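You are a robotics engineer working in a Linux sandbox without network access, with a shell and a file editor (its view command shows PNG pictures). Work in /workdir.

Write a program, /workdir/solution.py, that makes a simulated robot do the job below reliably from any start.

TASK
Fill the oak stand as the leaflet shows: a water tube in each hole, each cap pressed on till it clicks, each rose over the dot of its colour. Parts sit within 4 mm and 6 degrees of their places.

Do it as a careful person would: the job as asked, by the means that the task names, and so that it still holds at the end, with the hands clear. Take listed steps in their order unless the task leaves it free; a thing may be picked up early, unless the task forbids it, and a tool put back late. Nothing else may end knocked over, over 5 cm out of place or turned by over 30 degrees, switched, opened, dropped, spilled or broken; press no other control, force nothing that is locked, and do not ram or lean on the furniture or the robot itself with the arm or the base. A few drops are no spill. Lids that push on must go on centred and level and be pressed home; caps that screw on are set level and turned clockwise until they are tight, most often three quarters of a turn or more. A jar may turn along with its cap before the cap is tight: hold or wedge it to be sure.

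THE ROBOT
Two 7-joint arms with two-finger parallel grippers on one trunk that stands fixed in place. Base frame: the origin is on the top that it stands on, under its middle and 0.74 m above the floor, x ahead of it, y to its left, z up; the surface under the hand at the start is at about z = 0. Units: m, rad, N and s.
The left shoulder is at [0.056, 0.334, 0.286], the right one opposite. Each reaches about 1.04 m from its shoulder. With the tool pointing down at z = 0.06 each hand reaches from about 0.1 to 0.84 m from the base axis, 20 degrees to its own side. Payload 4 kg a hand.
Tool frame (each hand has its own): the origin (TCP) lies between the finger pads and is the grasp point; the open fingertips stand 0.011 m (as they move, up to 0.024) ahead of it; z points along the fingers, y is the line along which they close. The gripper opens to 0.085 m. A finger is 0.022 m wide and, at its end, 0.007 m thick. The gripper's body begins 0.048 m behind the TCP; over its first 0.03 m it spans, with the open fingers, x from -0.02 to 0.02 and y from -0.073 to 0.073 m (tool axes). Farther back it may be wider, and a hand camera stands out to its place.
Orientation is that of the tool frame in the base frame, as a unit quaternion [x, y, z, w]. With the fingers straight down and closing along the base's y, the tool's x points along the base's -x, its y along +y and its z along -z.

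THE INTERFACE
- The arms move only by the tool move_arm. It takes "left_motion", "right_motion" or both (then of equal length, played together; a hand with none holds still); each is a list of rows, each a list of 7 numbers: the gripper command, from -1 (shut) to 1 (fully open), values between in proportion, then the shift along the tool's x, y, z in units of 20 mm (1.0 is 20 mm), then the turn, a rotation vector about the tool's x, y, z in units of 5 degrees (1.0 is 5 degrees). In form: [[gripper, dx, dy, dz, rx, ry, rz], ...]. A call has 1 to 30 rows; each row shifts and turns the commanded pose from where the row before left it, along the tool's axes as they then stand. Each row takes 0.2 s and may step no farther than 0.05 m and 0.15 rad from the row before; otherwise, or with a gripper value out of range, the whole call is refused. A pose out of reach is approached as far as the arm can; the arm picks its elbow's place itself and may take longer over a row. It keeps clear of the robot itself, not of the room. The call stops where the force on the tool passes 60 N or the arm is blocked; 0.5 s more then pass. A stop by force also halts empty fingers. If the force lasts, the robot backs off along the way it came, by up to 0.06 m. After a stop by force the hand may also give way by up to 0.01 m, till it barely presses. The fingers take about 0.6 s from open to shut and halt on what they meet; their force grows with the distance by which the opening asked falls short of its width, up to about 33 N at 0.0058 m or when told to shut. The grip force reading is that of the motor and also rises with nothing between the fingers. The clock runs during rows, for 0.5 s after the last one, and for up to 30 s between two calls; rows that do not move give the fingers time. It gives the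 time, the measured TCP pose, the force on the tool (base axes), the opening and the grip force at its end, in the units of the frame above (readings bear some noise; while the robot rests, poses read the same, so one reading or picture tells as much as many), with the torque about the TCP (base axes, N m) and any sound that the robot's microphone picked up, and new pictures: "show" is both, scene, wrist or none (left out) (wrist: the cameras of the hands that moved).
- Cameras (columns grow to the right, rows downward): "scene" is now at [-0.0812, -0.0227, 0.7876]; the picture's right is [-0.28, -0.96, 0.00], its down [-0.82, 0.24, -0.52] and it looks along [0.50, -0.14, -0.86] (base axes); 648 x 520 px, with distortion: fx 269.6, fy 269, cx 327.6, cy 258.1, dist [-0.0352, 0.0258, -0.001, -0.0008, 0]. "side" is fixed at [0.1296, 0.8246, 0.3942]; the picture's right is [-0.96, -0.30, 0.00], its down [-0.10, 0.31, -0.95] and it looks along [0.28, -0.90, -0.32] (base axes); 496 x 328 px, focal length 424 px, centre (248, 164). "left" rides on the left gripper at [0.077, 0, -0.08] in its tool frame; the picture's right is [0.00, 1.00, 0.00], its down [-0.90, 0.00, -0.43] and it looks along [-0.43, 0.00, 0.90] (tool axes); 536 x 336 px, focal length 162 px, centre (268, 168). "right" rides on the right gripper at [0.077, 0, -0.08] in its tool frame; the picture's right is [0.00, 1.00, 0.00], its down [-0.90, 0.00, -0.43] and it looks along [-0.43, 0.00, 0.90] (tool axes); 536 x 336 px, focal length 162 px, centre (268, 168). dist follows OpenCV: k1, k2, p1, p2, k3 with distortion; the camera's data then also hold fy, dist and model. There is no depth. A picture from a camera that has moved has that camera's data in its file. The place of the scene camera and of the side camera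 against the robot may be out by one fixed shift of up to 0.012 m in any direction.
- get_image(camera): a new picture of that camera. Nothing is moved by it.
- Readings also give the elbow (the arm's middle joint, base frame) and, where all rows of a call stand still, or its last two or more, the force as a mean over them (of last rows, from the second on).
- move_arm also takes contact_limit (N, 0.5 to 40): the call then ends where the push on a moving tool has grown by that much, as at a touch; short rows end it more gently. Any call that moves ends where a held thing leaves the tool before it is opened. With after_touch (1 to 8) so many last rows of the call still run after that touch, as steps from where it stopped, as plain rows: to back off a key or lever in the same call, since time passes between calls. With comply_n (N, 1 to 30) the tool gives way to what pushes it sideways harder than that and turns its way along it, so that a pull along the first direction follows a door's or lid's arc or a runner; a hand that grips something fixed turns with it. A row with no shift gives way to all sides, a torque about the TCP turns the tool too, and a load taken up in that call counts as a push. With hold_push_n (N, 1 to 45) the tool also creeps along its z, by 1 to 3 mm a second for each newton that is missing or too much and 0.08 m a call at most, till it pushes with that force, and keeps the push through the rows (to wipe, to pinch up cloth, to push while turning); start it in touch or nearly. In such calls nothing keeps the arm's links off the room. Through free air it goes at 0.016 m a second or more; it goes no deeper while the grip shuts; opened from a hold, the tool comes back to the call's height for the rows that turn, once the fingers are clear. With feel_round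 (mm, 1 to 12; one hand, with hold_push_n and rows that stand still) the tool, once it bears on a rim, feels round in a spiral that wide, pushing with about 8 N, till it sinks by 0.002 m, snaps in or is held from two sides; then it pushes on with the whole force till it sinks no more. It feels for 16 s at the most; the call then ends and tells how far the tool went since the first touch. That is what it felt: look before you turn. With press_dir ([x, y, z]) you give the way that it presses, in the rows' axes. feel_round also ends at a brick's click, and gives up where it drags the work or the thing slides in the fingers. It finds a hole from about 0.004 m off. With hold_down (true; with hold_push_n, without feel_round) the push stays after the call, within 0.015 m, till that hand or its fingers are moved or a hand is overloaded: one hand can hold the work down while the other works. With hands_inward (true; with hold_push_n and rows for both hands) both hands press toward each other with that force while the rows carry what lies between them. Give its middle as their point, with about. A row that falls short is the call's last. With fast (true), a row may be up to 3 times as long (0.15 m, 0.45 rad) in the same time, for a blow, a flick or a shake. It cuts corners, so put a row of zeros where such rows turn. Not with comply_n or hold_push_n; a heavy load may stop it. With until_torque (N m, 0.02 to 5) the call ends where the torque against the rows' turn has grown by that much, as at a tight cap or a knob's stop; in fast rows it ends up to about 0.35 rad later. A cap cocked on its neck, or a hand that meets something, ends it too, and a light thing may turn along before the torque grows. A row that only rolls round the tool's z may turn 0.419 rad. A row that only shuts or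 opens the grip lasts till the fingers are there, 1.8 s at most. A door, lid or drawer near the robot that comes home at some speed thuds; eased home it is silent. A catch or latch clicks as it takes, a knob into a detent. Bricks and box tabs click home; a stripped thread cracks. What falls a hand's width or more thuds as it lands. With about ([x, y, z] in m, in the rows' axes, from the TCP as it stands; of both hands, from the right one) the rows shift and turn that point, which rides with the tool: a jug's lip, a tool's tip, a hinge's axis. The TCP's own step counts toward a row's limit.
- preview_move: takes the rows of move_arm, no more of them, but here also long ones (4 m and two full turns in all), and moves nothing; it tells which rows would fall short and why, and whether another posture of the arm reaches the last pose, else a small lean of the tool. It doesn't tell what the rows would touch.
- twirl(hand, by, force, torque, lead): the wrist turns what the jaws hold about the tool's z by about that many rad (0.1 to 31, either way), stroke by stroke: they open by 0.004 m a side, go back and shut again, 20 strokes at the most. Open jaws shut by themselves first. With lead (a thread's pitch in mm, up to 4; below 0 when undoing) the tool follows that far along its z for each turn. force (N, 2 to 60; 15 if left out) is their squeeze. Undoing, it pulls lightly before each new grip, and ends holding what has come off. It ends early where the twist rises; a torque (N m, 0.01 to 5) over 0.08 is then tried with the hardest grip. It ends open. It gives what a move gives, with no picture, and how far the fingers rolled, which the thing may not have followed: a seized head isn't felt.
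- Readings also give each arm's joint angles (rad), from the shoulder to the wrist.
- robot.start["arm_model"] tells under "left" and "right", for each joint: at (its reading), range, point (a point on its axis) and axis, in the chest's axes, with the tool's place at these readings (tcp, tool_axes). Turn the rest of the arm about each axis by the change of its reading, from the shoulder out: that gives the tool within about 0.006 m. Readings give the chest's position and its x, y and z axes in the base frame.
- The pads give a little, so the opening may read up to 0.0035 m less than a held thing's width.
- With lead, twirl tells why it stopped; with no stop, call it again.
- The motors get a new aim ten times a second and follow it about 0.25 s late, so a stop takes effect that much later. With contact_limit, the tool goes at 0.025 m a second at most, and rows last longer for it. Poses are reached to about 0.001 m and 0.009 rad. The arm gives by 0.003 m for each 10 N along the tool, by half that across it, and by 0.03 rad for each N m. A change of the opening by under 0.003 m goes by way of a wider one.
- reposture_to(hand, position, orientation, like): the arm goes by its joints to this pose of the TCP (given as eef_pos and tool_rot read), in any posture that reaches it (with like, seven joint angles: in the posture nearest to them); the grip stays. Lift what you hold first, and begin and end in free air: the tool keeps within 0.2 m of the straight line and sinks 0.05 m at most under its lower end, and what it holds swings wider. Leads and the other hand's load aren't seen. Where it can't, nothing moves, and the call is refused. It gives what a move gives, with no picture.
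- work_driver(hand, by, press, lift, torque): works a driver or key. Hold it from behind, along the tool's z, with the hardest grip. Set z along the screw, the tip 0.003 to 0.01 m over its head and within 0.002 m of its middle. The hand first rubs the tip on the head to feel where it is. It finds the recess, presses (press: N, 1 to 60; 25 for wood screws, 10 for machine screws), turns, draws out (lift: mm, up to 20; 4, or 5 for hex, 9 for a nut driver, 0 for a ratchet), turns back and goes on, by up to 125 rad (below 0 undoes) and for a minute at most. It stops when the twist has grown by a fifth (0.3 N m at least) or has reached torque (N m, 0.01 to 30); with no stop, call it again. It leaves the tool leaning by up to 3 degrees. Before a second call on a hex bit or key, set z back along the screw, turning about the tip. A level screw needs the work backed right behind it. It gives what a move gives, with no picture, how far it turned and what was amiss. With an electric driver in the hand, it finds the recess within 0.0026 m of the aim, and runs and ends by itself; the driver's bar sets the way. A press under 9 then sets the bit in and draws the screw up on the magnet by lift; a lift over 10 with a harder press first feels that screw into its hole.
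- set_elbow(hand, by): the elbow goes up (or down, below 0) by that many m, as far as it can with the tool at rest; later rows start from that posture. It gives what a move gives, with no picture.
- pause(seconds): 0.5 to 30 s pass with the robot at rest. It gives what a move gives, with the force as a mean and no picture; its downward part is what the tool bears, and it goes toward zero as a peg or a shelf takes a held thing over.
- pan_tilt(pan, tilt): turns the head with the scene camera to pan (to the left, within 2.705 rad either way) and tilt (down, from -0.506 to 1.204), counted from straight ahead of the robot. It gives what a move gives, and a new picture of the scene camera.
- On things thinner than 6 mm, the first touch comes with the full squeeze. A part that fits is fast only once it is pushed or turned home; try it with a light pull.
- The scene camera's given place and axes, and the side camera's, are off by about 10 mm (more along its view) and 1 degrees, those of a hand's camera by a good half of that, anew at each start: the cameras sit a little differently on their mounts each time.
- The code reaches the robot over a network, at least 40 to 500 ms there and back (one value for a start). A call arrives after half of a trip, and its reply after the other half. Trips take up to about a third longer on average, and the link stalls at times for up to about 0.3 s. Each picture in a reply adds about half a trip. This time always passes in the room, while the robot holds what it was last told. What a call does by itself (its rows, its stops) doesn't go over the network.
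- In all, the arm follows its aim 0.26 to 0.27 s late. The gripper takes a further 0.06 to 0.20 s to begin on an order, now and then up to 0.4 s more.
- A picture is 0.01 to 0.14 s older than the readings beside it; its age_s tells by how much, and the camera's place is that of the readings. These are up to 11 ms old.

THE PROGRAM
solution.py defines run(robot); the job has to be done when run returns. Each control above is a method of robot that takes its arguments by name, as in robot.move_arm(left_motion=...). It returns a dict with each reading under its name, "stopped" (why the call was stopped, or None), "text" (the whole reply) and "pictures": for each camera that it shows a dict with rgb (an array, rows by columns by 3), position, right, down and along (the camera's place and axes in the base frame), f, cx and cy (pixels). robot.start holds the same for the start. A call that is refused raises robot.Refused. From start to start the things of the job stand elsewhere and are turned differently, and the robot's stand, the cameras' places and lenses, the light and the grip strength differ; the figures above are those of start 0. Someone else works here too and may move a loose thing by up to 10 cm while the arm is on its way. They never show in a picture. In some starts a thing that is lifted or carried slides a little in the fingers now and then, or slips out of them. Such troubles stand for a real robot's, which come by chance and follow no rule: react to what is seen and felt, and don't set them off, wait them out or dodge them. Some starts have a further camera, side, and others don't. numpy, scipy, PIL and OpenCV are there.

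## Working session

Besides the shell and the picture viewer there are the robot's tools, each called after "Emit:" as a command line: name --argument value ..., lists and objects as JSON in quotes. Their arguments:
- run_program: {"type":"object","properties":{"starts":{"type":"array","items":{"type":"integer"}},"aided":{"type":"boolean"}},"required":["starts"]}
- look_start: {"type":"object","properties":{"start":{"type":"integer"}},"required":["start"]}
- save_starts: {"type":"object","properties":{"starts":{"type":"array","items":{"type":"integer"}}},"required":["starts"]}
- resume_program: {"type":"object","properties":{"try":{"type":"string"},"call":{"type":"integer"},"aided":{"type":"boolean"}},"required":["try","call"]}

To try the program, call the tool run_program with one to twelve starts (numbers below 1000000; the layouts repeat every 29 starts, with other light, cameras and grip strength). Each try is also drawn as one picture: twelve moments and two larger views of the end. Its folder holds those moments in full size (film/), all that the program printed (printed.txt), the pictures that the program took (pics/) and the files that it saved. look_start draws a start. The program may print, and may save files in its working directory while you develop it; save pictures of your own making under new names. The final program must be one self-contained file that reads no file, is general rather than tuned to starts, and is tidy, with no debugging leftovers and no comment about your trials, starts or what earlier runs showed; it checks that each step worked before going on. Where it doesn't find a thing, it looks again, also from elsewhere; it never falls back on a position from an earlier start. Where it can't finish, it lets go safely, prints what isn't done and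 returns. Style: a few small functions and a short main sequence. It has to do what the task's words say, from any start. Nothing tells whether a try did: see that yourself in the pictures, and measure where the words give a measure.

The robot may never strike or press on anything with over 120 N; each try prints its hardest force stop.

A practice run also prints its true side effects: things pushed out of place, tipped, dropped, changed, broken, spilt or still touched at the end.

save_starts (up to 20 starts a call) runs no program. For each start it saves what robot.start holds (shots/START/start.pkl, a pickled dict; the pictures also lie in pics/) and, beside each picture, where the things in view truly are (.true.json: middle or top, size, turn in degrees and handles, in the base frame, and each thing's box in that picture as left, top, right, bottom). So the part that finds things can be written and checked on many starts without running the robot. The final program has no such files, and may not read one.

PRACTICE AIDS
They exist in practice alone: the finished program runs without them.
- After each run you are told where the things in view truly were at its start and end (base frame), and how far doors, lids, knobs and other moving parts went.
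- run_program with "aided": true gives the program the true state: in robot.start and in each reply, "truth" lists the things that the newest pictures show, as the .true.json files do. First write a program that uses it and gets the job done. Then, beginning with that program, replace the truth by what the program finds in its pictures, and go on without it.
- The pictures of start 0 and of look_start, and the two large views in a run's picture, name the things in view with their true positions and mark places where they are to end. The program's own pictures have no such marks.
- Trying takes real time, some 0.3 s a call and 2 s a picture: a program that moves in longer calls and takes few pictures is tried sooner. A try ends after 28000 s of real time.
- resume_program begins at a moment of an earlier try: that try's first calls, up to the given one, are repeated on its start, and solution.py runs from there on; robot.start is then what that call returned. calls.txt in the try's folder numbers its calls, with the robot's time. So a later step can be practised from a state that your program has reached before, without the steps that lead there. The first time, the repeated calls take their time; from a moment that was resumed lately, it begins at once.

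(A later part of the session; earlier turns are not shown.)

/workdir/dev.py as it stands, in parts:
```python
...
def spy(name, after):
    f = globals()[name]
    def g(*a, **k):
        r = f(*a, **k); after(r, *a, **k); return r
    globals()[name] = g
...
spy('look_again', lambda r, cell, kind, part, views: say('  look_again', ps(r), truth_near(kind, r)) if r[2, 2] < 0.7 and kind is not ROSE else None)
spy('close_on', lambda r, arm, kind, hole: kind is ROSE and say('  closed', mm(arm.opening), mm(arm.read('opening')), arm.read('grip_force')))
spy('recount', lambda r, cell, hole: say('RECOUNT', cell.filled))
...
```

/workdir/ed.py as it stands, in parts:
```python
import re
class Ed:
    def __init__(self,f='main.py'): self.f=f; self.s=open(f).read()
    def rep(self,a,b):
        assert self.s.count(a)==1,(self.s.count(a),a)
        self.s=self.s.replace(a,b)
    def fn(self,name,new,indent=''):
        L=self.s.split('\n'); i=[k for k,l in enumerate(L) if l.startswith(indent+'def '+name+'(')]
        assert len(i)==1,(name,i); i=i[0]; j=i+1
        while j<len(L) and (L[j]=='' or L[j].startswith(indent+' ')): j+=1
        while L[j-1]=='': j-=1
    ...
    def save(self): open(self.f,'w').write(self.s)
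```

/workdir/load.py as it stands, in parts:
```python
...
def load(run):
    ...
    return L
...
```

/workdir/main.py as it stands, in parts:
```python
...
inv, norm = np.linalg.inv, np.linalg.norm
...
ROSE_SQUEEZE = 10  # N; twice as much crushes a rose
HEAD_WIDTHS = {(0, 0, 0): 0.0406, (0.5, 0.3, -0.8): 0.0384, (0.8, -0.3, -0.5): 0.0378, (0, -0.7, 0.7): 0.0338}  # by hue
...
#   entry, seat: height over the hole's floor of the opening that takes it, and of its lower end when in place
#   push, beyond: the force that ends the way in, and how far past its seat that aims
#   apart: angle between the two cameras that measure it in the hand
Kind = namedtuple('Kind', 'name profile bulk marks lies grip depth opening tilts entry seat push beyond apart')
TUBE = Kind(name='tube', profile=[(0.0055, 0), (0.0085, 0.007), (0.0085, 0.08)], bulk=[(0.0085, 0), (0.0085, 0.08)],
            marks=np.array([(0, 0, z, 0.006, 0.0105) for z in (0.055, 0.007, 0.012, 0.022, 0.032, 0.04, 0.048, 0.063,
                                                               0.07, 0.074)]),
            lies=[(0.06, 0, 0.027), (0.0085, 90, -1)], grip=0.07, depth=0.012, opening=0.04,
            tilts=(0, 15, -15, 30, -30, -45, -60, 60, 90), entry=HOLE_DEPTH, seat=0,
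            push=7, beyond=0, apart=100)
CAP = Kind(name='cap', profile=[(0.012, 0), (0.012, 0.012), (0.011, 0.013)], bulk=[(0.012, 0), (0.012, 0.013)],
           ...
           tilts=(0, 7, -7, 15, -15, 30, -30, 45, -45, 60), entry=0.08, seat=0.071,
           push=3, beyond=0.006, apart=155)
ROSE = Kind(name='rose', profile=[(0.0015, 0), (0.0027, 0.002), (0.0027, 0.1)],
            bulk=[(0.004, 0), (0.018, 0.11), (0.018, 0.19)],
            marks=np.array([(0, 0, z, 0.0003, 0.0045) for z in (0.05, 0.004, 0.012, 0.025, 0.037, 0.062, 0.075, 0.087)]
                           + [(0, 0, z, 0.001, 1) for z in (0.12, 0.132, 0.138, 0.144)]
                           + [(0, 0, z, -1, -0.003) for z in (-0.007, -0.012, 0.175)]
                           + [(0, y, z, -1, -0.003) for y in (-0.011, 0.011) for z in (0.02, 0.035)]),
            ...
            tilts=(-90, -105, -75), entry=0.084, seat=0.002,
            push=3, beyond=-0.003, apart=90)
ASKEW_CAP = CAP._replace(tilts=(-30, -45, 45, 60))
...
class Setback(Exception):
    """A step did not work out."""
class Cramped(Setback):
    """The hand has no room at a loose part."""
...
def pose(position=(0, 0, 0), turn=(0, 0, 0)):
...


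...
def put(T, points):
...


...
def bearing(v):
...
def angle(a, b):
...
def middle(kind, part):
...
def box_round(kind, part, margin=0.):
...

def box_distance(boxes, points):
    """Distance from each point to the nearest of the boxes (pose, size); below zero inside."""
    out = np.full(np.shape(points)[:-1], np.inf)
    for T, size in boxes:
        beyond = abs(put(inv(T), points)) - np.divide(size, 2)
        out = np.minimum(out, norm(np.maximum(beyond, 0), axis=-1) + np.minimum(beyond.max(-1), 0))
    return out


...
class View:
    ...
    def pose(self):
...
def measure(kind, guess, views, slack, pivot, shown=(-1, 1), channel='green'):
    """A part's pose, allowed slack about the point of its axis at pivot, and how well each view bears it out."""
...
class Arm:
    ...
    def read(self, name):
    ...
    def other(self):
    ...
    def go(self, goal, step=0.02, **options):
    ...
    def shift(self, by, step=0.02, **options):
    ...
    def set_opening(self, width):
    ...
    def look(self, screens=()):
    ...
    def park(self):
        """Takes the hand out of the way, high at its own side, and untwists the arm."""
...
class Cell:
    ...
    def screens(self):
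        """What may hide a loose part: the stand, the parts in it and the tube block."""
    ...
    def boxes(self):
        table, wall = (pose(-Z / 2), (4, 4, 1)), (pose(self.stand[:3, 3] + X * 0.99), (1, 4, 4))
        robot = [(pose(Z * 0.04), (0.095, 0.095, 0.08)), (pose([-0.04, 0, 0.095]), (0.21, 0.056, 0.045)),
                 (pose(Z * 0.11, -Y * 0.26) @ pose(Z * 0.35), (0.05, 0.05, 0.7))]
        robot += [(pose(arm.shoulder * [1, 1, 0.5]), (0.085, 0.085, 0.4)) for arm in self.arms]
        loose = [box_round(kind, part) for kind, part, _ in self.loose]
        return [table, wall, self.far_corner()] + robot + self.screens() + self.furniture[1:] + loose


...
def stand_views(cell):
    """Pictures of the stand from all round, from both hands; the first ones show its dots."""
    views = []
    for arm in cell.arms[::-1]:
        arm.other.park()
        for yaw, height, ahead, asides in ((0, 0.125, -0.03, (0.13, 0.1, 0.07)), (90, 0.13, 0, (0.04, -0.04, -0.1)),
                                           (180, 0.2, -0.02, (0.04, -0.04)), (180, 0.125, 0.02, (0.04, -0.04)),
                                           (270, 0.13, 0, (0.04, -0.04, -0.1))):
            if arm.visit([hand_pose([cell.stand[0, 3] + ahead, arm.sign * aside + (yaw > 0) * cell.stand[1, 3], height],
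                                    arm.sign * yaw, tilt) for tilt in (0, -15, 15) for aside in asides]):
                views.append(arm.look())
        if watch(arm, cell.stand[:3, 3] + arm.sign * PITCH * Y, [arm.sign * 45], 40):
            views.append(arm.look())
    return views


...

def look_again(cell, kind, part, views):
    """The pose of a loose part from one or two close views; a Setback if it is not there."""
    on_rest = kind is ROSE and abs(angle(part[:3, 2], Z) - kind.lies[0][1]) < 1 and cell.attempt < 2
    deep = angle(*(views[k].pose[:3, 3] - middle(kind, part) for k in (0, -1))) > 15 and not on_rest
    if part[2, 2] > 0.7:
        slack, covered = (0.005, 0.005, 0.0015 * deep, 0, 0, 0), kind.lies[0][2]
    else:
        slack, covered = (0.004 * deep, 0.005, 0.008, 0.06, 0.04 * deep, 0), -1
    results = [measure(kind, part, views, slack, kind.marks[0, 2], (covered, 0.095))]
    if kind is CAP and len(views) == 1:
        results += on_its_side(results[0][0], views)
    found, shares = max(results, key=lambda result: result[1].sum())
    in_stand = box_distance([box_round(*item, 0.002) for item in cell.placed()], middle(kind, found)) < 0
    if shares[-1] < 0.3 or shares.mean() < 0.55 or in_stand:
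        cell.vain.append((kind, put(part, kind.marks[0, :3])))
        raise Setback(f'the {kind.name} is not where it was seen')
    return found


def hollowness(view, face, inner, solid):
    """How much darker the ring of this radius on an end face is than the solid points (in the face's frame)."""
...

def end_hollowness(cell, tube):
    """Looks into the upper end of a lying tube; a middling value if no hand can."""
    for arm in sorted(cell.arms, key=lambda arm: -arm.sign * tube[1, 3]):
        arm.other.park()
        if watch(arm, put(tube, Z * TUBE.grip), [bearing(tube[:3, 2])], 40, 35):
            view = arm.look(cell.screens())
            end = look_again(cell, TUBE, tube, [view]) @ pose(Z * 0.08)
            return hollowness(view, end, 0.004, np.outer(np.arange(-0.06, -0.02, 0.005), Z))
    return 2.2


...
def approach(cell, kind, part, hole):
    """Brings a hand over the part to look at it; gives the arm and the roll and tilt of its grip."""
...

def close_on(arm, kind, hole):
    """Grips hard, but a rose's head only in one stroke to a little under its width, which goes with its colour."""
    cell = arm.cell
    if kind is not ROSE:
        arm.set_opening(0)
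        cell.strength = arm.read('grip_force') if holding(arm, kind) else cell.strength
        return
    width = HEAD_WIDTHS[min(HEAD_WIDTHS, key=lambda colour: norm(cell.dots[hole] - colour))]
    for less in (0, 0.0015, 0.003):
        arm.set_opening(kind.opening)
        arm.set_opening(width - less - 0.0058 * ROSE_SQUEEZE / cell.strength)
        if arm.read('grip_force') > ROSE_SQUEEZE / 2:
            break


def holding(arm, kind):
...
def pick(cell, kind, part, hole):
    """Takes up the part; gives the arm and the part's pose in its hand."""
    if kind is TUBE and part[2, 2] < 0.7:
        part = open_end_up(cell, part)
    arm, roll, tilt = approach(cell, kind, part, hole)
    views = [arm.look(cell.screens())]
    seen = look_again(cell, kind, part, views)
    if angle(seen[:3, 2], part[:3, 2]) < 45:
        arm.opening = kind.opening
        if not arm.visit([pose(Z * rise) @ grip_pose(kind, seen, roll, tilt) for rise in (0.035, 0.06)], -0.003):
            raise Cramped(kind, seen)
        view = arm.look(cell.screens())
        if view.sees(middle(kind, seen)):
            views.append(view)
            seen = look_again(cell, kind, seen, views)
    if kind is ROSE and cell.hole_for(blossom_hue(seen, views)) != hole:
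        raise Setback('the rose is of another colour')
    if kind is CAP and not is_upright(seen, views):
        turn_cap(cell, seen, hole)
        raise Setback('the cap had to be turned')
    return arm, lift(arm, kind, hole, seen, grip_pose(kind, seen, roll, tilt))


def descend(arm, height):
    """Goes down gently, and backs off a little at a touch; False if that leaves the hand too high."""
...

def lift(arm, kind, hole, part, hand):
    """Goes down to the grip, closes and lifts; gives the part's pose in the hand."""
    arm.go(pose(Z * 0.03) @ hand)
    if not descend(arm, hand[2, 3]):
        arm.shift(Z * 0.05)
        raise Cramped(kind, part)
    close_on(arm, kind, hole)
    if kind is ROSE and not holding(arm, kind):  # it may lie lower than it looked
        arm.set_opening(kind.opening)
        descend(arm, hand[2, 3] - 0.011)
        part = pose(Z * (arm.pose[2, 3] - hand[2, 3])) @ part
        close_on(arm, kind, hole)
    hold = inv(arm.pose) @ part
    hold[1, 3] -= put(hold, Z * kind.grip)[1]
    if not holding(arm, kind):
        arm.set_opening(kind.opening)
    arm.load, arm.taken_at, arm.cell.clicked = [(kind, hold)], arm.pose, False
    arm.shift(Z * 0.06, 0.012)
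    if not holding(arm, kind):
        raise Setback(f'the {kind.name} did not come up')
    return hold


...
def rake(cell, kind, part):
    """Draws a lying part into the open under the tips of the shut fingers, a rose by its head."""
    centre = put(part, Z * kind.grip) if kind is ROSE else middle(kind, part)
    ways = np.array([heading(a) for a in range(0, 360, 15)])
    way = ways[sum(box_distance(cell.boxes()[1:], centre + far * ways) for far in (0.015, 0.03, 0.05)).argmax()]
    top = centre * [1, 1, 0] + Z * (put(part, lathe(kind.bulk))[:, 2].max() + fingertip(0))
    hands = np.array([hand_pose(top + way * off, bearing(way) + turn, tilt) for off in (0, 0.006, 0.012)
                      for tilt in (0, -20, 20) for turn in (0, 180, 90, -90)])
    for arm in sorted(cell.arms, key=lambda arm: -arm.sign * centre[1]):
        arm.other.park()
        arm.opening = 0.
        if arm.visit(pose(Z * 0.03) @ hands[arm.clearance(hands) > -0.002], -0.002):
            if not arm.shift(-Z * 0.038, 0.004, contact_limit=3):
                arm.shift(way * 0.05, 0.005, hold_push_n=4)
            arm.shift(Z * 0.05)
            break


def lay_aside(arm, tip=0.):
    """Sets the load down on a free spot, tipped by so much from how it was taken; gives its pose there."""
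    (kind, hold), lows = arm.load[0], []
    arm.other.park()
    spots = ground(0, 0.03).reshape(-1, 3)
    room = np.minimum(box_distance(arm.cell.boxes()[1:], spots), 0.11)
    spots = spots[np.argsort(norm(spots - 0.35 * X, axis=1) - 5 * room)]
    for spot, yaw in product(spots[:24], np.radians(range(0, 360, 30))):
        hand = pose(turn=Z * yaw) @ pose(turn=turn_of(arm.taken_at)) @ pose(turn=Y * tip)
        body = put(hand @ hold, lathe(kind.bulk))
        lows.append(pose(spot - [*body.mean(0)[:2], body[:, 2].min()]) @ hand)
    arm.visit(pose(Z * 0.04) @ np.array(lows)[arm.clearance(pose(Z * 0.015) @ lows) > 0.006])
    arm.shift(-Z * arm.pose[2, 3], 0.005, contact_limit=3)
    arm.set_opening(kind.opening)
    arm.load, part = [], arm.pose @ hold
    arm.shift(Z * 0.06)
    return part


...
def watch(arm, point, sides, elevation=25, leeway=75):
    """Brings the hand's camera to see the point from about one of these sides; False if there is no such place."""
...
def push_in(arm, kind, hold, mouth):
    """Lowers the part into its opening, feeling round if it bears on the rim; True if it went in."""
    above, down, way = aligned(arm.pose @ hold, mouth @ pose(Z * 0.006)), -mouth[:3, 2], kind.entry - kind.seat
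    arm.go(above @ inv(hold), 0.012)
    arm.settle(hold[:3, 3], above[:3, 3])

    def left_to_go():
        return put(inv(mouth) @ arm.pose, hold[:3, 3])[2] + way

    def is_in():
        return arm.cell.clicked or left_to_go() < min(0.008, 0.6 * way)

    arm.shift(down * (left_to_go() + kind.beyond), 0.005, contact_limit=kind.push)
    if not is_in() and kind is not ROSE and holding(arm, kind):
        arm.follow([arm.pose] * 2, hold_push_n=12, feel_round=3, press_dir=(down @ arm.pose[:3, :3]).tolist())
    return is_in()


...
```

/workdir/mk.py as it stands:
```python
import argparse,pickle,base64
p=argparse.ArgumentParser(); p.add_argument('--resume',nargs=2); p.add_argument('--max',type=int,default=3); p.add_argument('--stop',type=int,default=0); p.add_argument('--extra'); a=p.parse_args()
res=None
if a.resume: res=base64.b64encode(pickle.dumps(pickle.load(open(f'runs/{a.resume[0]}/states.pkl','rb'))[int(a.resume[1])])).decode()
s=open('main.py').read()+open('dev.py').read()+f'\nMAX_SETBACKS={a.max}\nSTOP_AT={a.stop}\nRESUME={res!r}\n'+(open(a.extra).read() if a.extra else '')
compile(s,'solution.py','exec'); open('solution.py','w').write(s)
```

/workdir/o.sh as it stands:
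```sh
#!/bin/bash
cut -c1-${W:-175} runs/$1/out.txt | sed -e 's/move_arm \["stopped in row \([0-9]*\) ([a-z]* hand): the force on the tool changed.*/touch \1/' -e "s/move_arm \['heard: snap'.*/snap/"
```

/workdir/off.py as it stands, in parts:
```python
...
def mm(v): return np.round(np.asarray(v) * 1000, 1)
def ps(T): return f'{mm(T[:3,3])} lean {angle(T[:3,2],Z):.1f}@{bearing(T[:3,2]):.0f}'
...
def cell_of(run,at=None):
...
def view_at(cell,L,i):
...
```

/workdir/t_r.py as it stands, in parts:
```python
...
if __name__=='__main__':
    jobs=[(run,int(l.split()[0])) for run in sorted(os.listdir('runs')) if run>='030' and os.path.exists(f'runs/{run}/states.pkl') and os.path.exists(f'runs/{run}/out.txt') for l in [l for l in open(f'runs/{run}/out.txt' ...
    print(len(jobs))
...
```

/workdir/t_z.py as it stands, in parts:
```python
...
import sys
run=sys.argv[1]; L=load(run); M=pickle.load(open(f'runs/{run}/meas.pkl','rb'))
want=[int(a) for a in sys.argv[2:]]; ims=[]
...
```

Emit:
resume_program --try "045_start297" --call 469

```text
start 297: the program ran to its end; ended at 816 s after 18 calls; force stops 0; side effects: none; picture: runs/047_start297/film.png
truly, at the start (base frame, m): water tube middle [0.176, 0.286, 0.045], turned -57.0 degrees; single rose middle [0.47, -0.444, 0.027], turned -88.0 degrees; water tube middle [0.206, 0.239, 0.045], turned -57.0 degrees; single rose middle [0.461, -0.217, 0.026], turned -81.0 degrees; water tube middle [0.236, 0.192, 0.045], turned -57.0 degrees; single rose middle [0.472, -0.518, 0.027], turned -86.0 degrees; water tube middle [0.238, 0.293, 0.045], turned -57.0 degrees; single rose middle [0.465, -0.297, 0.027], turned -89.0 degrees; water tube middle [0.268, 0.245, 0.045], turned -57.0 degrees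; single rose middle [0.467, -0.37, 0.029], turned -84.0 degrees; pierced cap middle [0.467, -0.09, 0.007], turned -177.0 degrees; pierced cap middle [0.316, -0.023, 0.007], turned 73.0 degrees; pierced cap middle [0.421, -0.113, 0.007], turned 20.0 degrees; pierced cap middle [0.392, 0.142, 0.009], turned 0.0 degrees; pierced cap middle [0.398, 0.244, 0.007], turned 50.0 degrees; stem rest middle [0.474, -0.37, 0.018], turned -88.0 degrees
truly, at the end (base frame, m): water tube middle [0.266, -0.057, 0.052], turned -27.0 degrees; single rose middle [0.475, -0.085, 0.017], turned -24.0 degrees; water tube middle [0.264, -0.202, 0.052], turned -42.0 degrees; single rose middle [0.461, -0.217, 0.026], turned -81.0 degrees; water tube middle [0.264, -0.274, 0.052], turned -80.0 degrees; single rose middle [0.472, -0.518, 0.027], turned -86.0 degrees; water tube middle [0.266, 0.014, 0.052], turned 20.0 degrees; single rose middle [0.465, -0.297, 0.027], turned -89.0 degrees; water tube middle [0.265, -0.129, 0.052], turned -63.0 degrees; single rose middle [0.465, -0.37, 0.029], turned -85.0 degrees; pierced cap middle [0.265, -0.129, 0.09], turned -176.0 degrees; pierced cap middle [0.264, -0.274, 0.09], turned -128.0 degrees; pierced cap middle [0.264, -0.202, 0.09], turned 22.0 degrees; pierced cap middle [0.266, -0.057, 0.09], turned -5.0 degrees; pierced cap middle [0.266, 0.014, 0.09], turned 51.0 degrees; stem rest middle [0.474, -0.37, 0.018], turned -88.0 degrees
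stopped early
```

```bash
cd /workdir; W=230 ./o.sh 047_start297 | grep -v "seated\|hollow\|watch"; cat > tr.py <<'E'
from off import *
import sys
L=load(sys.argv[1]); lo,hi=(int(sys.argv[2]),int(sys.argv[3])) if sys.argv[2:] else (0,9999)
for i,(n,a,r) in enumerate(L):
    if n=='preview_move' or not lo<=i<=hi: continue
    for s in ('left','right'):
        if s+'_motion' in a and (r[s+'_eef_pos'][2]<0.14 or 'heard' in r['text']): print(i,'t=%.1f'%r['time'],s,mm(r[s+'_eef_pos']),'cmd %.1f'%((a[s+'_motion'][-1][0]+1)*42.5),mm(r[s+'_opening']),r[s+'_grip_force'],r[s+'_force'],{k:v for k,v in a.items() if 'motion' not in k},[l[:70] for l in r['text'].split('\n') if 'heard' in l or 'stopped' in l])
E
python3 tr.py 047_start297; python3 tr.py 046_start297 17 25
```

```text
0 STATE [2, 2, 2, 2, 2] t=787 cpu 0
3 PICK rose 0 right (0, -75) [ 363.6 -458.1    4.5] lean 72.0@40 t=797
4   measure rose [ 359.2 -453.1    4.5] lean 72.0@36 moved [-0.   3.7 -0.2] turned 3.4 [1.] 
7   measure rose [ 358.3 -451.2   17. ] lean 75.0@36 moved [-9.2  1.5  4.1] turned 3.1 [1. 1.] 
15   closed 36.1 38.1 5.5
16   picked 38.1 5.2
18     . move_arm ['heard: thud, thud', 'stopped in row 9 (right hand): the held thing left the tool; the commanded pose is now the measured one']
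18 SETBACK the rose did not get to the stand
6 t=800.3 right [ 487.9 -358.7  101.4] cmd 52.0 52.4 0.0 [-0.5, 0.3, 0.0] {} []
7 t=801.1 right [ 487.8 -358.7  101.4] cmd 52.0 52.4 0.1 [-0.6, -0.4, 0.0] {'show': 'wrist'} []
8 t=802.2 right [ 490.5 -356.9  101.8] cmd 52.0 52.4 0.0 [-0.7, -0.1, 0.2] {} []
9 t=804.2 right [ 490.3 -357.5   72.2] cmd 52.0 52.4 0.2 [0.0, -0.3, -0.1] {'contact_limit': 4} []
10 t=805.2 right [ 490.5 -357.4   72.6] cmd 52.0 52.4 0.0 [-0.3, 0.4, 0.1] {} []
11 t=806.7 right [ 490.5 -357.4   72.6] cmd 39.1 39.3 0.1 [-0.3, 0.6, 0.1] {} []
12 t=807.9 right [ 490.5 -357.4   72.6] cmd 52.0 52.5 0.0 [0.9, -0.2, 0.2] {} []
13 t=809.1 right [ 490.5 -357.4   72.5] cmd 37.6 38.3 2.6 [-0.4, 0.5, 0.2] {} []
14 t=810.6 right [ 490.5 -357.4   72.5] cmd 52.0 52.0 0.1 [-0.2, -0.4, 0.1] {} []
15 t=812.0 right [ 490.5 -357.4   72.4] cmd 36.1 38.1 5.5 [0.0, 0.2, 0.1] {} []
16 t=813.8 right [ 490.7 -357.4  133.6] cmd 36.1 38.1 5.2 [0.4, -0.1, -0.5] {} []
18 t=816.2 right [ 412.3 -225.6  197.4] cmd 36.1 36.3 0.0 [0.3, -1.1, 0.0] {} ['heard: thud, thud', 'stopped in row 9 (right hand): the held thing left the tool; the comma']
17 t=814.4 right [ 490.5 -356.7   64.4] cmd 52.0 52.7 0.0 [-1.2, 0.2, -0.4] {'contact_limit': 4} []
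18 t=815.4 right [ 490.7 -356.7   64.7] cmd 52.0 52.7 0.1 [-0.2, 0.8, -0.1] {} []
19 t=817.4 right [ 490.3 -356.7   64.1] cmd 39.1 43.4 1.4 [-0.9, -0.7, 0.3] {} []
20 t=818.6 right [ 490.7 -356.7   64.2] cmd 52.0 51.7 0.1 [0.2, 0.1, -0.5] {} []
21 t=820.1 right [ 491.  -356.9   64.7] cmd 37.6 38.4 0.8 [1.0, -1.1, 0.8] {} []
22 t=821.3 right [ 491.1 -355.9   64.7] cmd 52.0 52.1 0.1 [-0.9, -0.1, 0.0] {} []
23 t=822.5 right [ 491.5 -356.3   65.2] cmd 36.1 37.1 1.8 [0.9, -1.6, 2.2] {} []
24 t=824.1 right [ 490.6 -357.4  124.4] cmd 36.1 36.9 1.0 [0.1, 0.2, -0.8] {} []
```

```bash
cd /workdir && head -3 runs/046_start297/calls.txt | cut -c1-150; tail -2 runs/046_start297/calls.txt | cut -c1-150; grep -n "^49[0-5]" runs/046_start297/calls.txt | cut -c1-120; printf 'def run(robot):\n    robot.pause(seconds=0.5)\n' > solution.py
```

```text
1 0.7 s preview_move
2 6.3 s move_arm
3 6.4 s preview_move
631 1117.3 s move_arm
632 1118.1 s move_arm
490:490 820.1 s move_arm
491:491 821.3 s move_arm
492:492 822.5 s move_arm
493:493 824.1 s move_arm
494:494 824.2 s preview_move
495:495 828.9 s move_arm
```

Emit:
resume_program --try "046_start297" --call 495

```text
start 297: the program ran to its end; ended at 830 s after 1 calls; force stops 0; side effects: tube rose0 broken; picture: runs/048_start297/film.png
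truly, at the start (base frame, m): water tube middle [0.176, 0.286, 0.045], turned -57.0 degrees; single rose middle [0.47, -0.444, 0.027], turned -88.0 degrees; water tube middle [0.206, 0.239, 0.045], turned -57.0 degrees; single rose middle [0.461, -0.217, 0.026], turned -81.0 degrees; water tube middle [0.236, 0.192, 0.045], turned -57.0 degrees; single rose middle [0.472, -0.518, 0.027], turned -86.0 degrees; water tube middle [0.238, 0.293, 0.045], turned -57.0 degrees; single rose middle [0.465, -0.297, 0.027], turned -89.0 degrees; water tube middle [0.268, 0.245, 0.045], turned -57.0 degrees; single rose middle [0.467, -0.37, 0.029], turned -84.0 degrees; pierced cap middle [0.467, -0.09, 0.007], turned -177.0 degrees; pierced cap middle [0.316, -0.023, 0.007], turned 73.0 degrees; pierced cap middle [0.421, -0.113, 0.007], turned 20.0 degrees; pierced cap middle [0.392, 0.142, 0.009], turned 0.0 degrees; pierced cap middle [0.398, 0.244, 0.007], turned 50.0 degrees; stem rest middle [0.474, -0.37, 0.018], turned -88.0 degrees
truly, at the end (base frame, m): water tube middle [0.266, -0.057, 0.052], turned -27.0 degrees; single rose middle [0.428, -0.321, 0.031], turned 86.0 degrees; water tube middle [0.264, -0.202, 0.052], turned -42.0 degrees; single rose middle [0.461, -0.217, 0.026], turned -81.0 degrees; water tube middle [0.264, -0.274, 0.052], turned -80.0 degrees; single rose middle [0.472, -0.517, 0.027], turned -86.0 degrees; water tube middle [0.266, 0.014, 0.052], turned 20.0 degrees; single rose middle [0.464, -0.296, 0.027], turned -90.0 degrees; water tube middle [0.265, -0.129, 0.052], turned -63.0 degrees; single rose middle [0.461, -0.367, 0.029], turned -81.0 degrees; pierced cap middle [0.265, -0.129, 0.09], turned -176.0 degrees; pierced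 cap middle [0.264, -0.274, 0.09], turned -128.0 degrees; pierced cap middle [0.264, -0.202, 0.09], turned 22.0 degrees; pierced cap middle [0.266, -0.057, 0.09], turned -5.0 degrees; pierced cap middle [0.266, 0.014, 0.09], turned 51.0 degrees; stem rest middle [0.474, -0.369, 0.018], turned -88.0 degrees
```

```bash
cd /workdir && python3 - <<'E'
from off import *
import os,re
run='045_start297'; L=load(run); M=pickle.load(open(f'runs/{run}/meas.pkl','rb'))
for name,guess,ids,slack,pivot,shown,r in M:
    if ids[-1] in (404,476,525,575):
        cell=cell_of(run,ids[-1]); vs=[view_at(cell,L,i) for i in ids]
        print(ids,slack,[mm(put(inv(r[0]),v.pose[:3,3])) for v in vs],ps(guess),ps(r[0]),r[1])
        for n in (1,2):
          for dz in (-0.006,0,0.006,0.012):
            T,sh=measure(ROSE,pose(Z*dz)@guess,vs[:n],(0,0.005,0.008,0.06,0,0),0.05,(-1,0.095)); print('    ',n,dz,ps(T),sh,mm(put(T,Z*0.168)))
import collections
for run in sorted(os.listdir('runs')):
    f=f'runs/{run}/out.txt'
    if run<'036' or not os.path.exists(f): continue
    last=0; 
    for l in open(f):
        if 'measure rose' in l: last=int(l.split()[0]); m=l
        if '  closed' in l and int(l.split()[0])-last>5: print(run,int(l.split()[0])-last,l.strip(),m[:70])
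E
```

```text
[401, 404] (0.0, 0.005, 0.008, 0.06, 0.0, 0) [array([-189.9,   34.2,   15.7]), array([-127.8,    2.3,   90.1])] [ 374.3 -447.3   32.2] lean 93.5@2 [ 374.4 -447.1   32.2] lean 93.5@2 [0.97 0.99]
     1 -0.006 [ 373.7 -448.3   26.3] lean 93.5@2 [1.] [ 541.3 -443.1   16. ]
     1 0 [ 374.3 -447.3   32.2] lean 93.5@2 [1.] [ 541.9 -441.8   22. ]
     1 0.006 [ 375.2 -446.2   38.2] lean 93.5@2 [1.] [ 542.8 -440.5   27.9]
     1 0.012 [ 375.9 -445.1   44.1] lean 93.5@2 [0.98] [ 543.5 -439.3   33.9]
     2 -0.006 [ 374.1 -447.6   26.3] lean 93.5@2 [0.53 0.99] [ 541.6 -440.7   16. ]
     2 0 [ 374.4 -447.1   32.2] lean 93.5@2 [0.97 0.99] [ 542. -441.   22.]
     2 0.006 [ 375.1 -446.2   38.2] lean 93.5@2 [0.97 1.  ] [ 542.7 -441.7   27.9]
     2 0.012 [ 375.8 -444.9   44.1] lean 93.5@1 [0.72 0.94] [ 543.4 -442.7   33.9]
[473, 476] (0.004, 0.005, 0.008, 0.06, 0.04, 0) [array([-217.2,   35.3,   71.6]), array([-134.5,    0.4,  121.5])] [ 358.8 -453.     4.4] lean 72.0@36 [ 358.  -451.    18.1] lean 74.0@36 [1.   0.98]
     1 -0.006 [ 359.  -453.8   -1.7] lean 72.0@36 [1.] [ 488.2 -359.7   50.1]
     1 0 [ 358.8 -453.     4.4] lean 72.0@36 [1.] [ 488.  -358.9   56.2]
     1 0.006 [ 358.5 -452.2   10.5] lean 72.0@36 [1.] [ 487.7 -358.1   62.3]
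     1 0.012 [ 358.2 -451.4   16.6] lean 72.0@36 [1.] [ 487.3 -357.3   68.4]
     2 -0.006 [ 358.6 -453.3   -1.7] lean 72.0@37 [0.38 0.52] [ 485.8 -356.6   50.2]
     2 0 [ 358.3 -452.4    4.4] lean 72.0@36 [0.58 0.59] [ 486.8 -357.4   56.2]
     2 0.006 [ 358.1 -451.6   10.5] lean 72.0@36 [0.98 0.82] [ 487.5 -357.9   62.3]
     2 0.012 [ 358.1 -451.    16.6] lean 72.0@36 [1.   0.96] [ 487.9 -357.8   68.4]
[522, 525] (0.004, 0.005, 0.008, 0.06, 0.04, 0) [array([-211.5,   33.1,   78.5]), array([-131.7,    0.2,  119.7])] [ 357.6 -454.1    1.6] lean 72.0@37 [ 356.  -451.9   19.4] lean 74.2@36 [1.   0.98]
     1 -0.006 [ 356.7 -455.7   -4.9] lean 72.0@37 [1.] [ 484.7 -359.9   46.9]
     1 0 [ 356.6 -454.8    1.2] lean 72.0@37 [1.] [ 484.5 -359.    53.1]
     1 0.006 [ 356.5 -453.9    7.4] lean 72.0@37 [1.] [ 484.4 -358.1   59.2]
     1 0.012 [ 356.3 -453.    13.5] lean 72.0@37 [1.] [ 484.3 -357.2   65.4]
     2 -0.006 [ 356.5 -456.1   -5.1] lean 72.0@39 [0.47 0.39] [ 480.7 -355.5   46.8]
     2 0 [ 356.6 -455.     1.2] lean 72.0@38 [0.65 0.42] [ 481.8 -355.8   53. ]
     2 0.006 [ 356.5 -453.9    7.4] lean 72.0@38 [0.95 0.61] [ 483.  -356.3   59.2]
     2 0.012 [ 356.2 -452.7   13.5] lean 72.0@37 [1.   0.95] [ 484.1 -357.    65.4]
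[572, 575] (np.float64(0.0), 0.005, 0.008, 0.06, np.float64(0.0), 0) [array([-210.9,   37.1,   66.3]), array([-126.8,    0.2,  102.8])] [ 358.2 -454.8    1.7] lean 72.0@38 [ 358.3 -455.     1.7] lean 72.0@40 [0.78 0.65]
     1 -0.006 [ 358.7 -455.6   -4.3] lean 72.0@38 [1.] [ 484.3 -356.7   47.6]
     1 0 [ 358.  -454.9    1.7] lean 72.0@38 [1.] [ 483.6 -356.1   53.5]
     1 0.006 [ 357.3 -454.2    7.6] lean 72.0@38 [1.] [ 483.  -355.4   59.5]
     1 0.012 [ 356.6 -453.5   13.6] lean 72.0@38 [1.] [ 482.3 -354.8   65.5]
     2 -0.006 [ 359.2 -455.9   -4.3] lean 72.0@40 [0.44 0.58] [ 480.8 -352.3   47.6]
     2 0 [ 358.3 -455.     1.7] lean 72.0@40 [0.78 0.65] [ 481.6 -353.4   53.6]
     2 0.006 [ 357.3 -454.1    7.6] lean 72.0@39 [0.99 0.76] [ 482.2 -354.5   59.5]
     2 0.012 [ 356.4 -453.2   13.6] lean 72.0@38 [1.   0.89] [ 482.8 -355.4   65.5]
036_start8 13 501   closed 35.3 37.3 5.5 488   measure rose [ 115.4 -151.3  140.7] lean 0.1@10 moved [-0.6 -0.7
037_start2 12 969   closed 38.4 42.0 10.2 957   measure rose [263.7 113.1 140.6] lean 0.3@50 moved [-0.  -0.4 -0
037_start2 17 1114   closed 34.6 38.0 7.9 1097   measure rose [263.7 -32.8 139. ] lean 1.4@29 moved [-0.9 -1.  -
037_start2 28 1125   closed 34.6 37.9 8.3 1097   measure rose [263.7 -32.8 139. ] lean 1.4@29 moved [-0.9 -1.  -
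037_start2 38 1135   closed 34.6 37.8 7.8 1097   measure rose [263.7 -32.8 139. ] lean 1.4@29 moved [-0.9 -1.  -
038_start26 12 475   closed 36.3 39.5 10.2 463   measure rose [ 168.6 -106.2  146.5] lean 0.7@-150 moved [-0.4  0
038_start3 11 394   closed 38.4 42.8 10.1 383   measure rose [262.3 112.1 140.9] lean 0.4@19 moved [-0.2  0.5  0
038_start3 13 469   closed 36.1 38.4 6.1 456   measure rose [263.5 -32.2 141.7] lean 0.2@37 moved [ 0.   0.1 -1
042_start341 15 2523   closed 36.7 40.5 9.2 2508   measure rose [ 263.8 -109.6  138.3] lean 0.8@58 moved [ 0.5  1.
042_start341 15 2566   closed 36.1 38.7 6.3 2551   measure rose [ 266.  -180.   142.3] lean 0.2@-139 moved [-0.3 -
045_start297 8 484   closed 36.1 36.3 0.2 476   measure rose [ 358.  -451.    18.1] lean 74.0@36 moved [-11.2   
045_start297 8 533   closed 36.1 36.6 0.4 525   measure rose [ 356.  -451.9   19.4] lean 74.2@36 moved [-15.    
046_start297 8 15   closed 36.1 36.9 1.0 7   measure rose [ 358.5 -450.6   19.3] lean 74.5@35 moved [-11.6   2.
046_start297 16 23   closed 36.1 37.1 1.8 7   measure rose [ 358.5 -450.6   19.3] lean 74.5@35 moved [-11.6   2.
047_start297 8 15   closed 36.1 38.1 5.5 7   measure rose [ 358.3 -451.2   17. ] lean 75.0@36 moved [-9.2  1.5 
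```

```bash
cd /workdir && python3 - <<'E'
from ed import Ed
e=Ed()
e.rep("""#   push, beyond: the force that ends the way in, and how far past its seat that aims
""","""#   push, beyond, pace: the force that ends the way in, how far past its seat that aims, and its steps
""")
e.rep("""Kind = namedtuple('Kind', 'name profile bulk marks lies grip depth opening tilts entry seat push beyond apart')""",
"""Kind = namedtuple('Kind', 'name profile bulk marks lies grip depth opening tilts entry seat push beyond pace apart')""")
e.rep("push=7, beyond=0, apart=100","push=7, beyond=0, pace=0.005, apart=100")
e.rep("push=3, beyond=0.006, apart=155","push=3, beyond=0.006, pace=0.005, apart=155")
e.rep("push=3, beyond=-0.003, apart=90","push=3, beyond=-0.003, pace=0.002, apart=90")
e.rep("kind.beyond), 0.005, contact_limit=kind.push","kind.beyond), kind.pace, contact_limit=kind.push")
e.rep("if not arm.shift(-Z * 0.038, 0.004, contact_limit=3):","if not arm.shift(-Z * 0.038, kind.pace * 0.8, contact_limit=3):")
e.rep("arm.shift(-Z * arm.pose[2, 3], 0.005, contact_limit=3)","arm.shift(-Z * arm.pose[2, 3], kind.pace, contact_limit=3)")
e.rep("""def box_distance(""","""def close_boxes(kind, part):
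    if kind is not ROSE:
        return [box_round(kind, part)]
    return [(part @ pose(Z * 0.075), (0.008, 0.008, 0.15)), (part @ pose(Z * kind.grip), (0.036, 0.036, 0.04))]


def box_distance(""")
e.rep("loose = [box_round(kind, part) for kind, part, _ in self.loose]","loose = [box for kind, part, _ in self.loose for box in close_boxes(kind, part)]")
e.rep("""def look_again(cell, kind, part, views):
    \"\"\"The pose of a loose part from one or two close views; a Setback if it is not there.\"\"\"
    on_rest = kind is ROSE and abs(angle(part[:3, 2], Z) - kind.lies[0][1]) < 1 and cell.attempt < 2
    deep = angle(*(views[k].pose[:3, 3] - middle(kind, part) for k in (0, -1))) > 15 and not on_rest
    if part[2, 2] > 0.7:""","""def may_have_fallen(cell, kind, part):
    \"\"\"Whether the part is a rose that cannot be trusted to lie on its rest.\"\"\"
    return kind is ROSE and (cell.attempt > 0 or abs(angle(part[:3, 2], Z) - kind.lies[0][1]) > 1)


def side_view(cell, point, sides):
    \"\"\"A list of one picture of the point from about one of these sides; empty if no hand gets there.\"\"\"
    for arm in sorted(cell.arms, key=lambda arm: -arm.sign * point[1]):
        arm.other.park()
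        if watch(arm, point, sides, 40, 35):
            return [arm.look(cell.screens())]
    return []


def look_again(cell, kind, part, views):
    \"\"\"The pose of a loose part from close views; a Setback if it is not there.\"\"\"
    deep = float(angle(*(views[k].pose[:3, 3] - middle(kind, part) for k in (0, -1))) > 15)
    if kind is ROSE:
        deep *= 2.5 * may_have_fallen(cell, kind, part)
    if part[2, 2] > 0.7:""")
e.fn('end_hollowness','''def end_hollowness(cell, tube):
    """Looks into the upper end of a lying tube; a middling value if no hand can."""
    views = side_view(cell, put(tube, Z * TUBE.grip), [bearing(tube[:3, 2])])
    if not views:
        return 2.2
    end = look_again(cell, TUBE, tube, views) @ pose(Z * 0.08)
    return hollowness(views[0], end, 0.004, np.outer(np.arange(-0.06, -0.02, 0.005), Z))
''')
e.fn('close_on','''def close_on(arm, kind, hole, careful=False):
    """Grips hard, but a rose only lightly; True if the part is then held."""
    if kind is ROSE:
        return close_on_head(arm, arm.cell.dots[hole], careful)
    arm.set_opening(0)
    if holding(arm, kind):
        arm.cell.strength = arm.read('grip_force')
    return holding(arm, kind)


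def close_on_head(arm, colour, careful):
    """Closes to a little under the width that goes with a rose's colour; if careful, in strokes from wider than it."""
    give = 0.0058 / arm.cell.strength
    usual = HEAD_WIDTHS[min(HEAD_WIDTHS, key=lambda known: norm(colour - known))] - ROSE_SQUEEZE * give
    width = usual + 0.007 * careful
    while width > usual - 0.002:
        arm.set_opening(ROSE.opening)
        arm.set_opening(width)
        missing = ROSE_SQUEEZE - arm.read('grip_force')
        if missing < 4:
            return True
        width -= missing * give
    return False
''')
e.rep("""    arm, roll, tilt = approach(cell, kind, part, hole)
    views = [arm.look(cell.screens())]
    seen =""","""    views = []
    if may_have_fallen(cell, kind, part):
        views += side_view(cell, middle(kind, part), bearing(part[:3, 2]) + np.array([-90, 90]))
    arm, roll, tilt = approach(cell, kind, part, hole)
    views.append(arm.look(cell.screens()))
    seen =""")
e.fn('descend','''def descend(arm, kind, height):
    """Goes down gently, and backs off a little at a touch; False if that leaves the hand too high."""
    if not arm.shift(Z * (height - arm.pose[2, 3]), kind.pace, contact_limit=4):
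        arm.shift(Z * 0.002)
    return arm.pose[2, 3] - height < 0.007
''')
e.fn('lift','''def lift(arm, kind, hole, part, hand):
    """Goes down to the grip, closes and lifts; gives the part's pose in the hand."""
    arm.go(pose(Z * 0.03) @ hand)
    if not descend(arm, kind, hand[2, 3]):
        arm.shift(Z * 0.05)
        raise Cramped(kind, part)
    held = close_on(arm, kind, hole, may_have_fallen(arm.cell, kind, part))
    if kind is ROSE and not held:  # it may lie lower than it looked
        arm.set_opening(kind.opening)
        descend(arm, kind, hand[2, 3] - 0.008)
        part = pose(Z * (arm.pose[2, 3] - hand[2, 3])) @ part
        held = close_on(arm, kind, hole, careful=True)
    hold = inv(arm.pose) @ part
    hold[1, 3] -= put(hold, Z * kind.grip)[1]
    if not held:
        arm.set_opening(kind.opening)
    arm.load, arm.taken_at, arm.cell.clicked = [(kind, hold)], arm.pose, False
    arm.shift(Z * 0.06, 0.012)
    if not holding(arm, kind):
        raise Setback(f'the {kind.name} did not come up')
    return hold
''')
e.save()
d=Ed('dev.py')
d.rep("spy('close_on', lambda r, arm, kind, hole:","spy('close_on', lambda r, arm, kind, hole, *a, **k:")
d.save()
E
awk 'length>120' main.py; python3 mk.py --resume 045_start297 469 --stop 11 --max 2
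```

```text
(no output)
```

Emit:
resume_program --try "045_start297" --call 469

```text
start 297: the program ran to its end; ended at 1072 s after 162 calls; force stops 0; side effects: tube rest is still touched; picture: runs/049_start297/film.png
truly, at the start (base frame, m): water tube middle [0.176, 0.286, 0.045], turned -57.0 degrees; single rose middle [0.47, -0.444, 0.027], turned -88.0 degrees; water tube middle [0.206, 0.239, 0.045], turned -57.0 degrees; single rose middle [0.461, -0.217, 0.026], turned -81.0 degrees; water tube middle [0.236, 0.192, 0.045], turned -57.0 degrees; single rose middle [0.472, -0.518, 0.027], turned -86.0 degrees; water tube middle [0.238, 0.293, 0.045], turned -57.0 degrees; single rose middle [0.465, -0.297, 0.027], turned -89.0 degrees; water tube middle [0.268, 0.245, 0.045], turned -57.0 degrees; single rose middle [0.467, -0.37, 0.029], turned -84.0 degrees; pierced cap middle [0.467, -0.09, 0.007], turned -177.0 degrees; pierced cap middle [0.316, -0.023, 0.007], turned 73.0 degrees; pierced cap middle [0.421, -0.113, 0.007], turned 20.0 degrees; pierced cap middle [0.392, 0.142, 0.009], turned 0.0 degrees; pierced cap middle [0.398, 0.244, 0.007], turned 50.0 degrees; stem rest middle [0.474, -0.37, 0.018], turned -88.0 degrees
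truly, at the end (base frame, m): water tube middle [0.266, -0.057, 0.052], turned -27.0 degrees; single rose middle [0.424, -0.412, 0.029], turned 117.0 degrees; water tube middle [0.264, -0.202, 0.052], turned -42.0 degrees; single rose middle [0.458, -0.208, 0.026], turned -81.0 degrees; water tube middle [0.264, -0.274, 0.052], turned -80.0 degrees; single rose middle [0.469, -0.509, 0.027], turned -86.0 degrees; water tube middle [0.266, 0.014, 0.052], turned 20.0 degrees; single rose middle [0.461, -0.289, 0.027], turned -89.0 degrees; water tube middle [0.265, -0.129, 0.052], turned -63.0 degrees; single rose middle [0.444, -0.359, 0.025], turned -85.0 degrees; pierced cap middle [0.265, -0.129, 0.09], turned -176.0 degrees; pierced cap middle [0.264, -0.274, 0.09], turned -128.0 degrees; pierced cap middle [0.264, -0.202, 0.09], turned 22.0 degrees; pierced cap middle [0.266, -0.057, 0.09], turned -5.0 degrees; pierced cap middle [0.266, 0.014, 0.09], turned 51.0 degrees; stem rest middle [0.471, -0.361, 0.017], turned -88.0 degrees
hole 1: the rose did not come up
hole 1: the rose did not come up
stopped early
```

```bash
cd /workdir; W=200 ./o.sh 049_start297 | grep -v "seated\|hollow"; python3 tr.py 049_start297 0 40
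```

```text
0 STATE [2, 2, 2, 2, 2] t=787 cpu 0
3   watch True right -44 wanted [-50. 130.] dist 160.3 tilt 30 [-0.   1.1  0.7  1.1 -0.7  1.6 -1.7]
6 PICK rose 0 right (0, -75) [ 363.6 -458.1    4.5] lean 72.0@40 t=801
7   measure rose [ 358.  -450.9   25.4] lean 81.1@35 moved [-11.8   5.1   6. ] turned 10.2 [0.98 1.  ] 
10   measure rose [ 358.  -450.8   25.4] lean 81.2@35 moved [0. 0. 0.] turned 0.1 [0.98 1.   1.  ] 
26   closed 37.4 37.4 1.1
42   closed 37.3 38.2 0.7
44 SETBACK the rose did not come up
49   watch True left 30 wanted [35] dist 159.3 tilt 30 [-0.   0.7 -0.4  2.  -0.2  0.9  0.8]
54   watch True right -29 wanted [-35] dist 159.8 tilt 30 [ 0.6  0.8  0.1  1.5 -0.6  1.2 -2.3]
55   measure tube [265.4  13.4  11. ] lean 0.7@33 moved [ 0.5 -0.6 -1. ] turned 0.7 [0.63] 
55 RECOUNT [2, 2, 2, 2, 2]
77 STOCK 6 r[464, -214, 26]1/0.09 r[465, -298, 26]3/0.01 r[472, -514, 26]2/0.12 r[424, -368, 39]0/0.27
77 STATE [2, 2, 2, 2, 2] t=905 cpu 20
80   watch True right -74 wanted [-74. 106.] dist 160.0 tilt 45 [-0.2  1.1  0.7  1.3 -0.9  1.7 -1.8]
83 PICK rose 0 right (0, -90) [ 335.9 -393.4   62.1] lean 104.0@16 t=937
84   measure rose [ 327.2 -394.    64.6] lean 96.3@15 moved [-7.1  1.3 -9.3] turned 7.7 [1.   0.88] 
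87   measure rose [ 327.1 -393.9   64.7] lean 96.5@16 moved [ 0.2  0.3 -0.1] turned 0.4 [1.   0.88 0.8 ] 
89     . touch 16
106   closed 37.1 37.9 1.3
124   closed 38.1 39.3 2.1
126 SETBACK the rose did not come up
131   watch True left 30 wanted [35] dist 160.7 tilt 30 [ 0.   0.7 -0.4  2.  -0.2  0.9  0.9]
136   watch True right -30 wanted [-35] dist 161.3 tilt 30 [ 0.6  0.8  0.1  1.5 -0.6  1.2 -2.3]
137   measure tube [265.4  13.4  10.4] lean 1.0@30 moved [ 0.6 -0.5 -1.6] turned 1.0 [0.65] 
137 RECOUNT [2, 2, 2, 2, 2]
159 STOCK 6 r[459, -206, 26]1/0.08 r[462, -290, 26]3/0.03 r[449, -356, 26]4/0.05 r[427, -412, 26]0/0.26 r[470, -507, 26]2/0.13
159 STATE [2, 2, 2, 2, 2] t=1047 cpu 40
161   watch True right -75 wanted [-70. 110.] dist 162.6 tilt 30 [-0.6  0.8  0.3  1.7 -0.5  1.2  1.4]
162 SETBACK there is no room at the rose
3 t=797.1 right [ 545.8 -404.6   64.2] cmd 85.0 85.1 0.0 [0.1, -0.1, -0.7] {} []
4 t=797.9 right [ 545.7 -404.6   64.2] cmd 85.0 85.1 0.1 [-0.3, 0.2, 1.1] {'show': 'wrist'} []
9 t=803.9 right [ 494.1 -353.5   98. ] cmd 52.0 52.5 0.0 [0.1, -0.2, 0.1] {} []
10 t=804.7 right [ 494.  -353.7   98.3] cmd 52.0 52.5 0.2 [-0.4, 0.6, 1.0] {'show': 'wrist'} []
11 t=805.8 right [ 494.2 -353.8   91.6] cmd 52.0 52.5 0.1 [-0.7, 0.1, -0.5] {} []
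12 t=809.5 right [ 494.3 -353.2   62.3] cmd 52.0 52.5 0.8 [0.4, -0.3, 0.4] {'contact_limit': 4} []
13 t=810.5 right [ 494.2 -353.1   62.3] cmd 52.0 52.5 0.2 [0.0, -1.0, 0.1] {} []
14 t=811.7 right [ 494.2 -353.3   61.9] cmd 46.1 46.5 0.2 [-0.9, -1.3, 1.6] {} []
15 t=812.9 right [ 494.1 -353.3   61.9] cmd 52.0 52.3 0.1 [0.1, -0.2, -0.2] {} []
16 t=814.1 right [ 494.2 -353.3   62. ] cmd 44.6 44.4 0.0 [0.0, -0.4, 0.0] {} []
17 t=815.4 right [ 494.2 -353.3   62. ] cmd 52.0 52.5 0.1 [-0.3, 0.2, -1.2] {} []
18 t=816.6 right [ 494.2 -353.3   62.1] cmd 43.1 43.7 0.4 [0.6, -0.5, 1.1] {} []
19 t=817.8 right [ 493.1 -353.3   61.9] cmd 52.0 52.4 0.0 [0.6, 0.0, -0.6] {} []
20 t=819.3 right [ 493.4 -353.5   62.3] cmd 41.7 41.7 0.4 [0.9, -0.8, -0.4] {} []
21 t=820.5 right [ 493.4 -353.4   62.2] cmd 52.0 51.4 0.0 [0.1, 0.0, -0.7] {} []
22 t=821.7 right [ 493.8 -353.3   62.5] cmd 40.2 40.9 0.6 [1.9, -0.9, 1.2] {} []
23 t=822.9 right [ 493.7 -353.6   61.7] cmd 52.0 51.9 0.0 [-0.5, 0.3, -0.1] {} []
24 t=824.4 right [ 494.2 -353.9   62.1] cmd 38.8 39.0 0.8 [0.8, -0.6, 1.7] {} []
25 t=825.6 right [ 493.6 -353.2   61.6] cmd 52.0 52.5 0.1 [-0.1, 1.0, 0.1] {} []
26 t=826.9 right [ 494.1 -353.6   62.4] cmd 37.4 37.4 1.1 [1.5, -1.7, 1.2] {} []
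27 t=828.1 right [ 493.7 -353.1   62.3] cmd 52.0 52.5 0.0 [0.4, 0.2, -0.2] {} []
28 t=829.7 right [ 493.7 -352.9   54. ] cmd 52.0 52.5 0.6 [0.2, -1.0, 0.0] {'contact_limit': 4} []
29 t=830.8 right [ 493.8 -353.    54.1] cmd 52.0 52.5 0.0 [-0.1, 0.3, -1.0] {} []
30 t=832.0 right [ 493.9 -353.    54.1] cmd 46.1 46.2 0.0 [0.7, 0.4, -0.5] {} []
31 t=833.2 right [ 493.9 -353.1   54.1] cmd 52.0 52.4 0.1 [0.4, 0.3, -0.1] {} []
32 t=834.5 right [ 493.9 -353.1   54.1] cmd 44.6 44.4 0.0 [0.1, 0.0, 0.4] {} []
33 t=835.7 right [ 493.9 -353.1   54. ] cmd 52.0 52.5 0.0 [-0.2, -0.6, -0.1] {} []
34 t=836.9 right [ 493.9 -353.1   54. ] cmd 43.1 43.6 0.0 [-0.3, 0.7, 0.7] {} []
35 t=838.1 right [ 493.9 -353.1   54. ] cmd 52.0 52.4 0.0 [-0.5, 0.2, 0.1] {} []
36 t=839.5 right [ 493.9 -353.2   53.9] cmd 41.6 41.4 0.0 [-0.3, 0.2, 0.9] {} []
37 t=840.8 right [ 493.9 -353.2   53.9] cmd 52.0 52.2 0.1 [-1.1, -0.6, -0.6] {} []
38 t=842.0 right [ 493.9 -353.2   53.9] cmd 40.1 40.5 0.1 [-0.8, -0.3, -0.1] {} []
39 t=843.4 right [ 493.8 -353.2   53.8] cmd 52.0 52.3 0.0 [0.1, 0.7, 0.0] {} []
40 t=844.9 right [ 493.8 -353.2   53.9] cmd 38.6 39.0 1.4 [0.4, -0.6, -0.5] {} []
```

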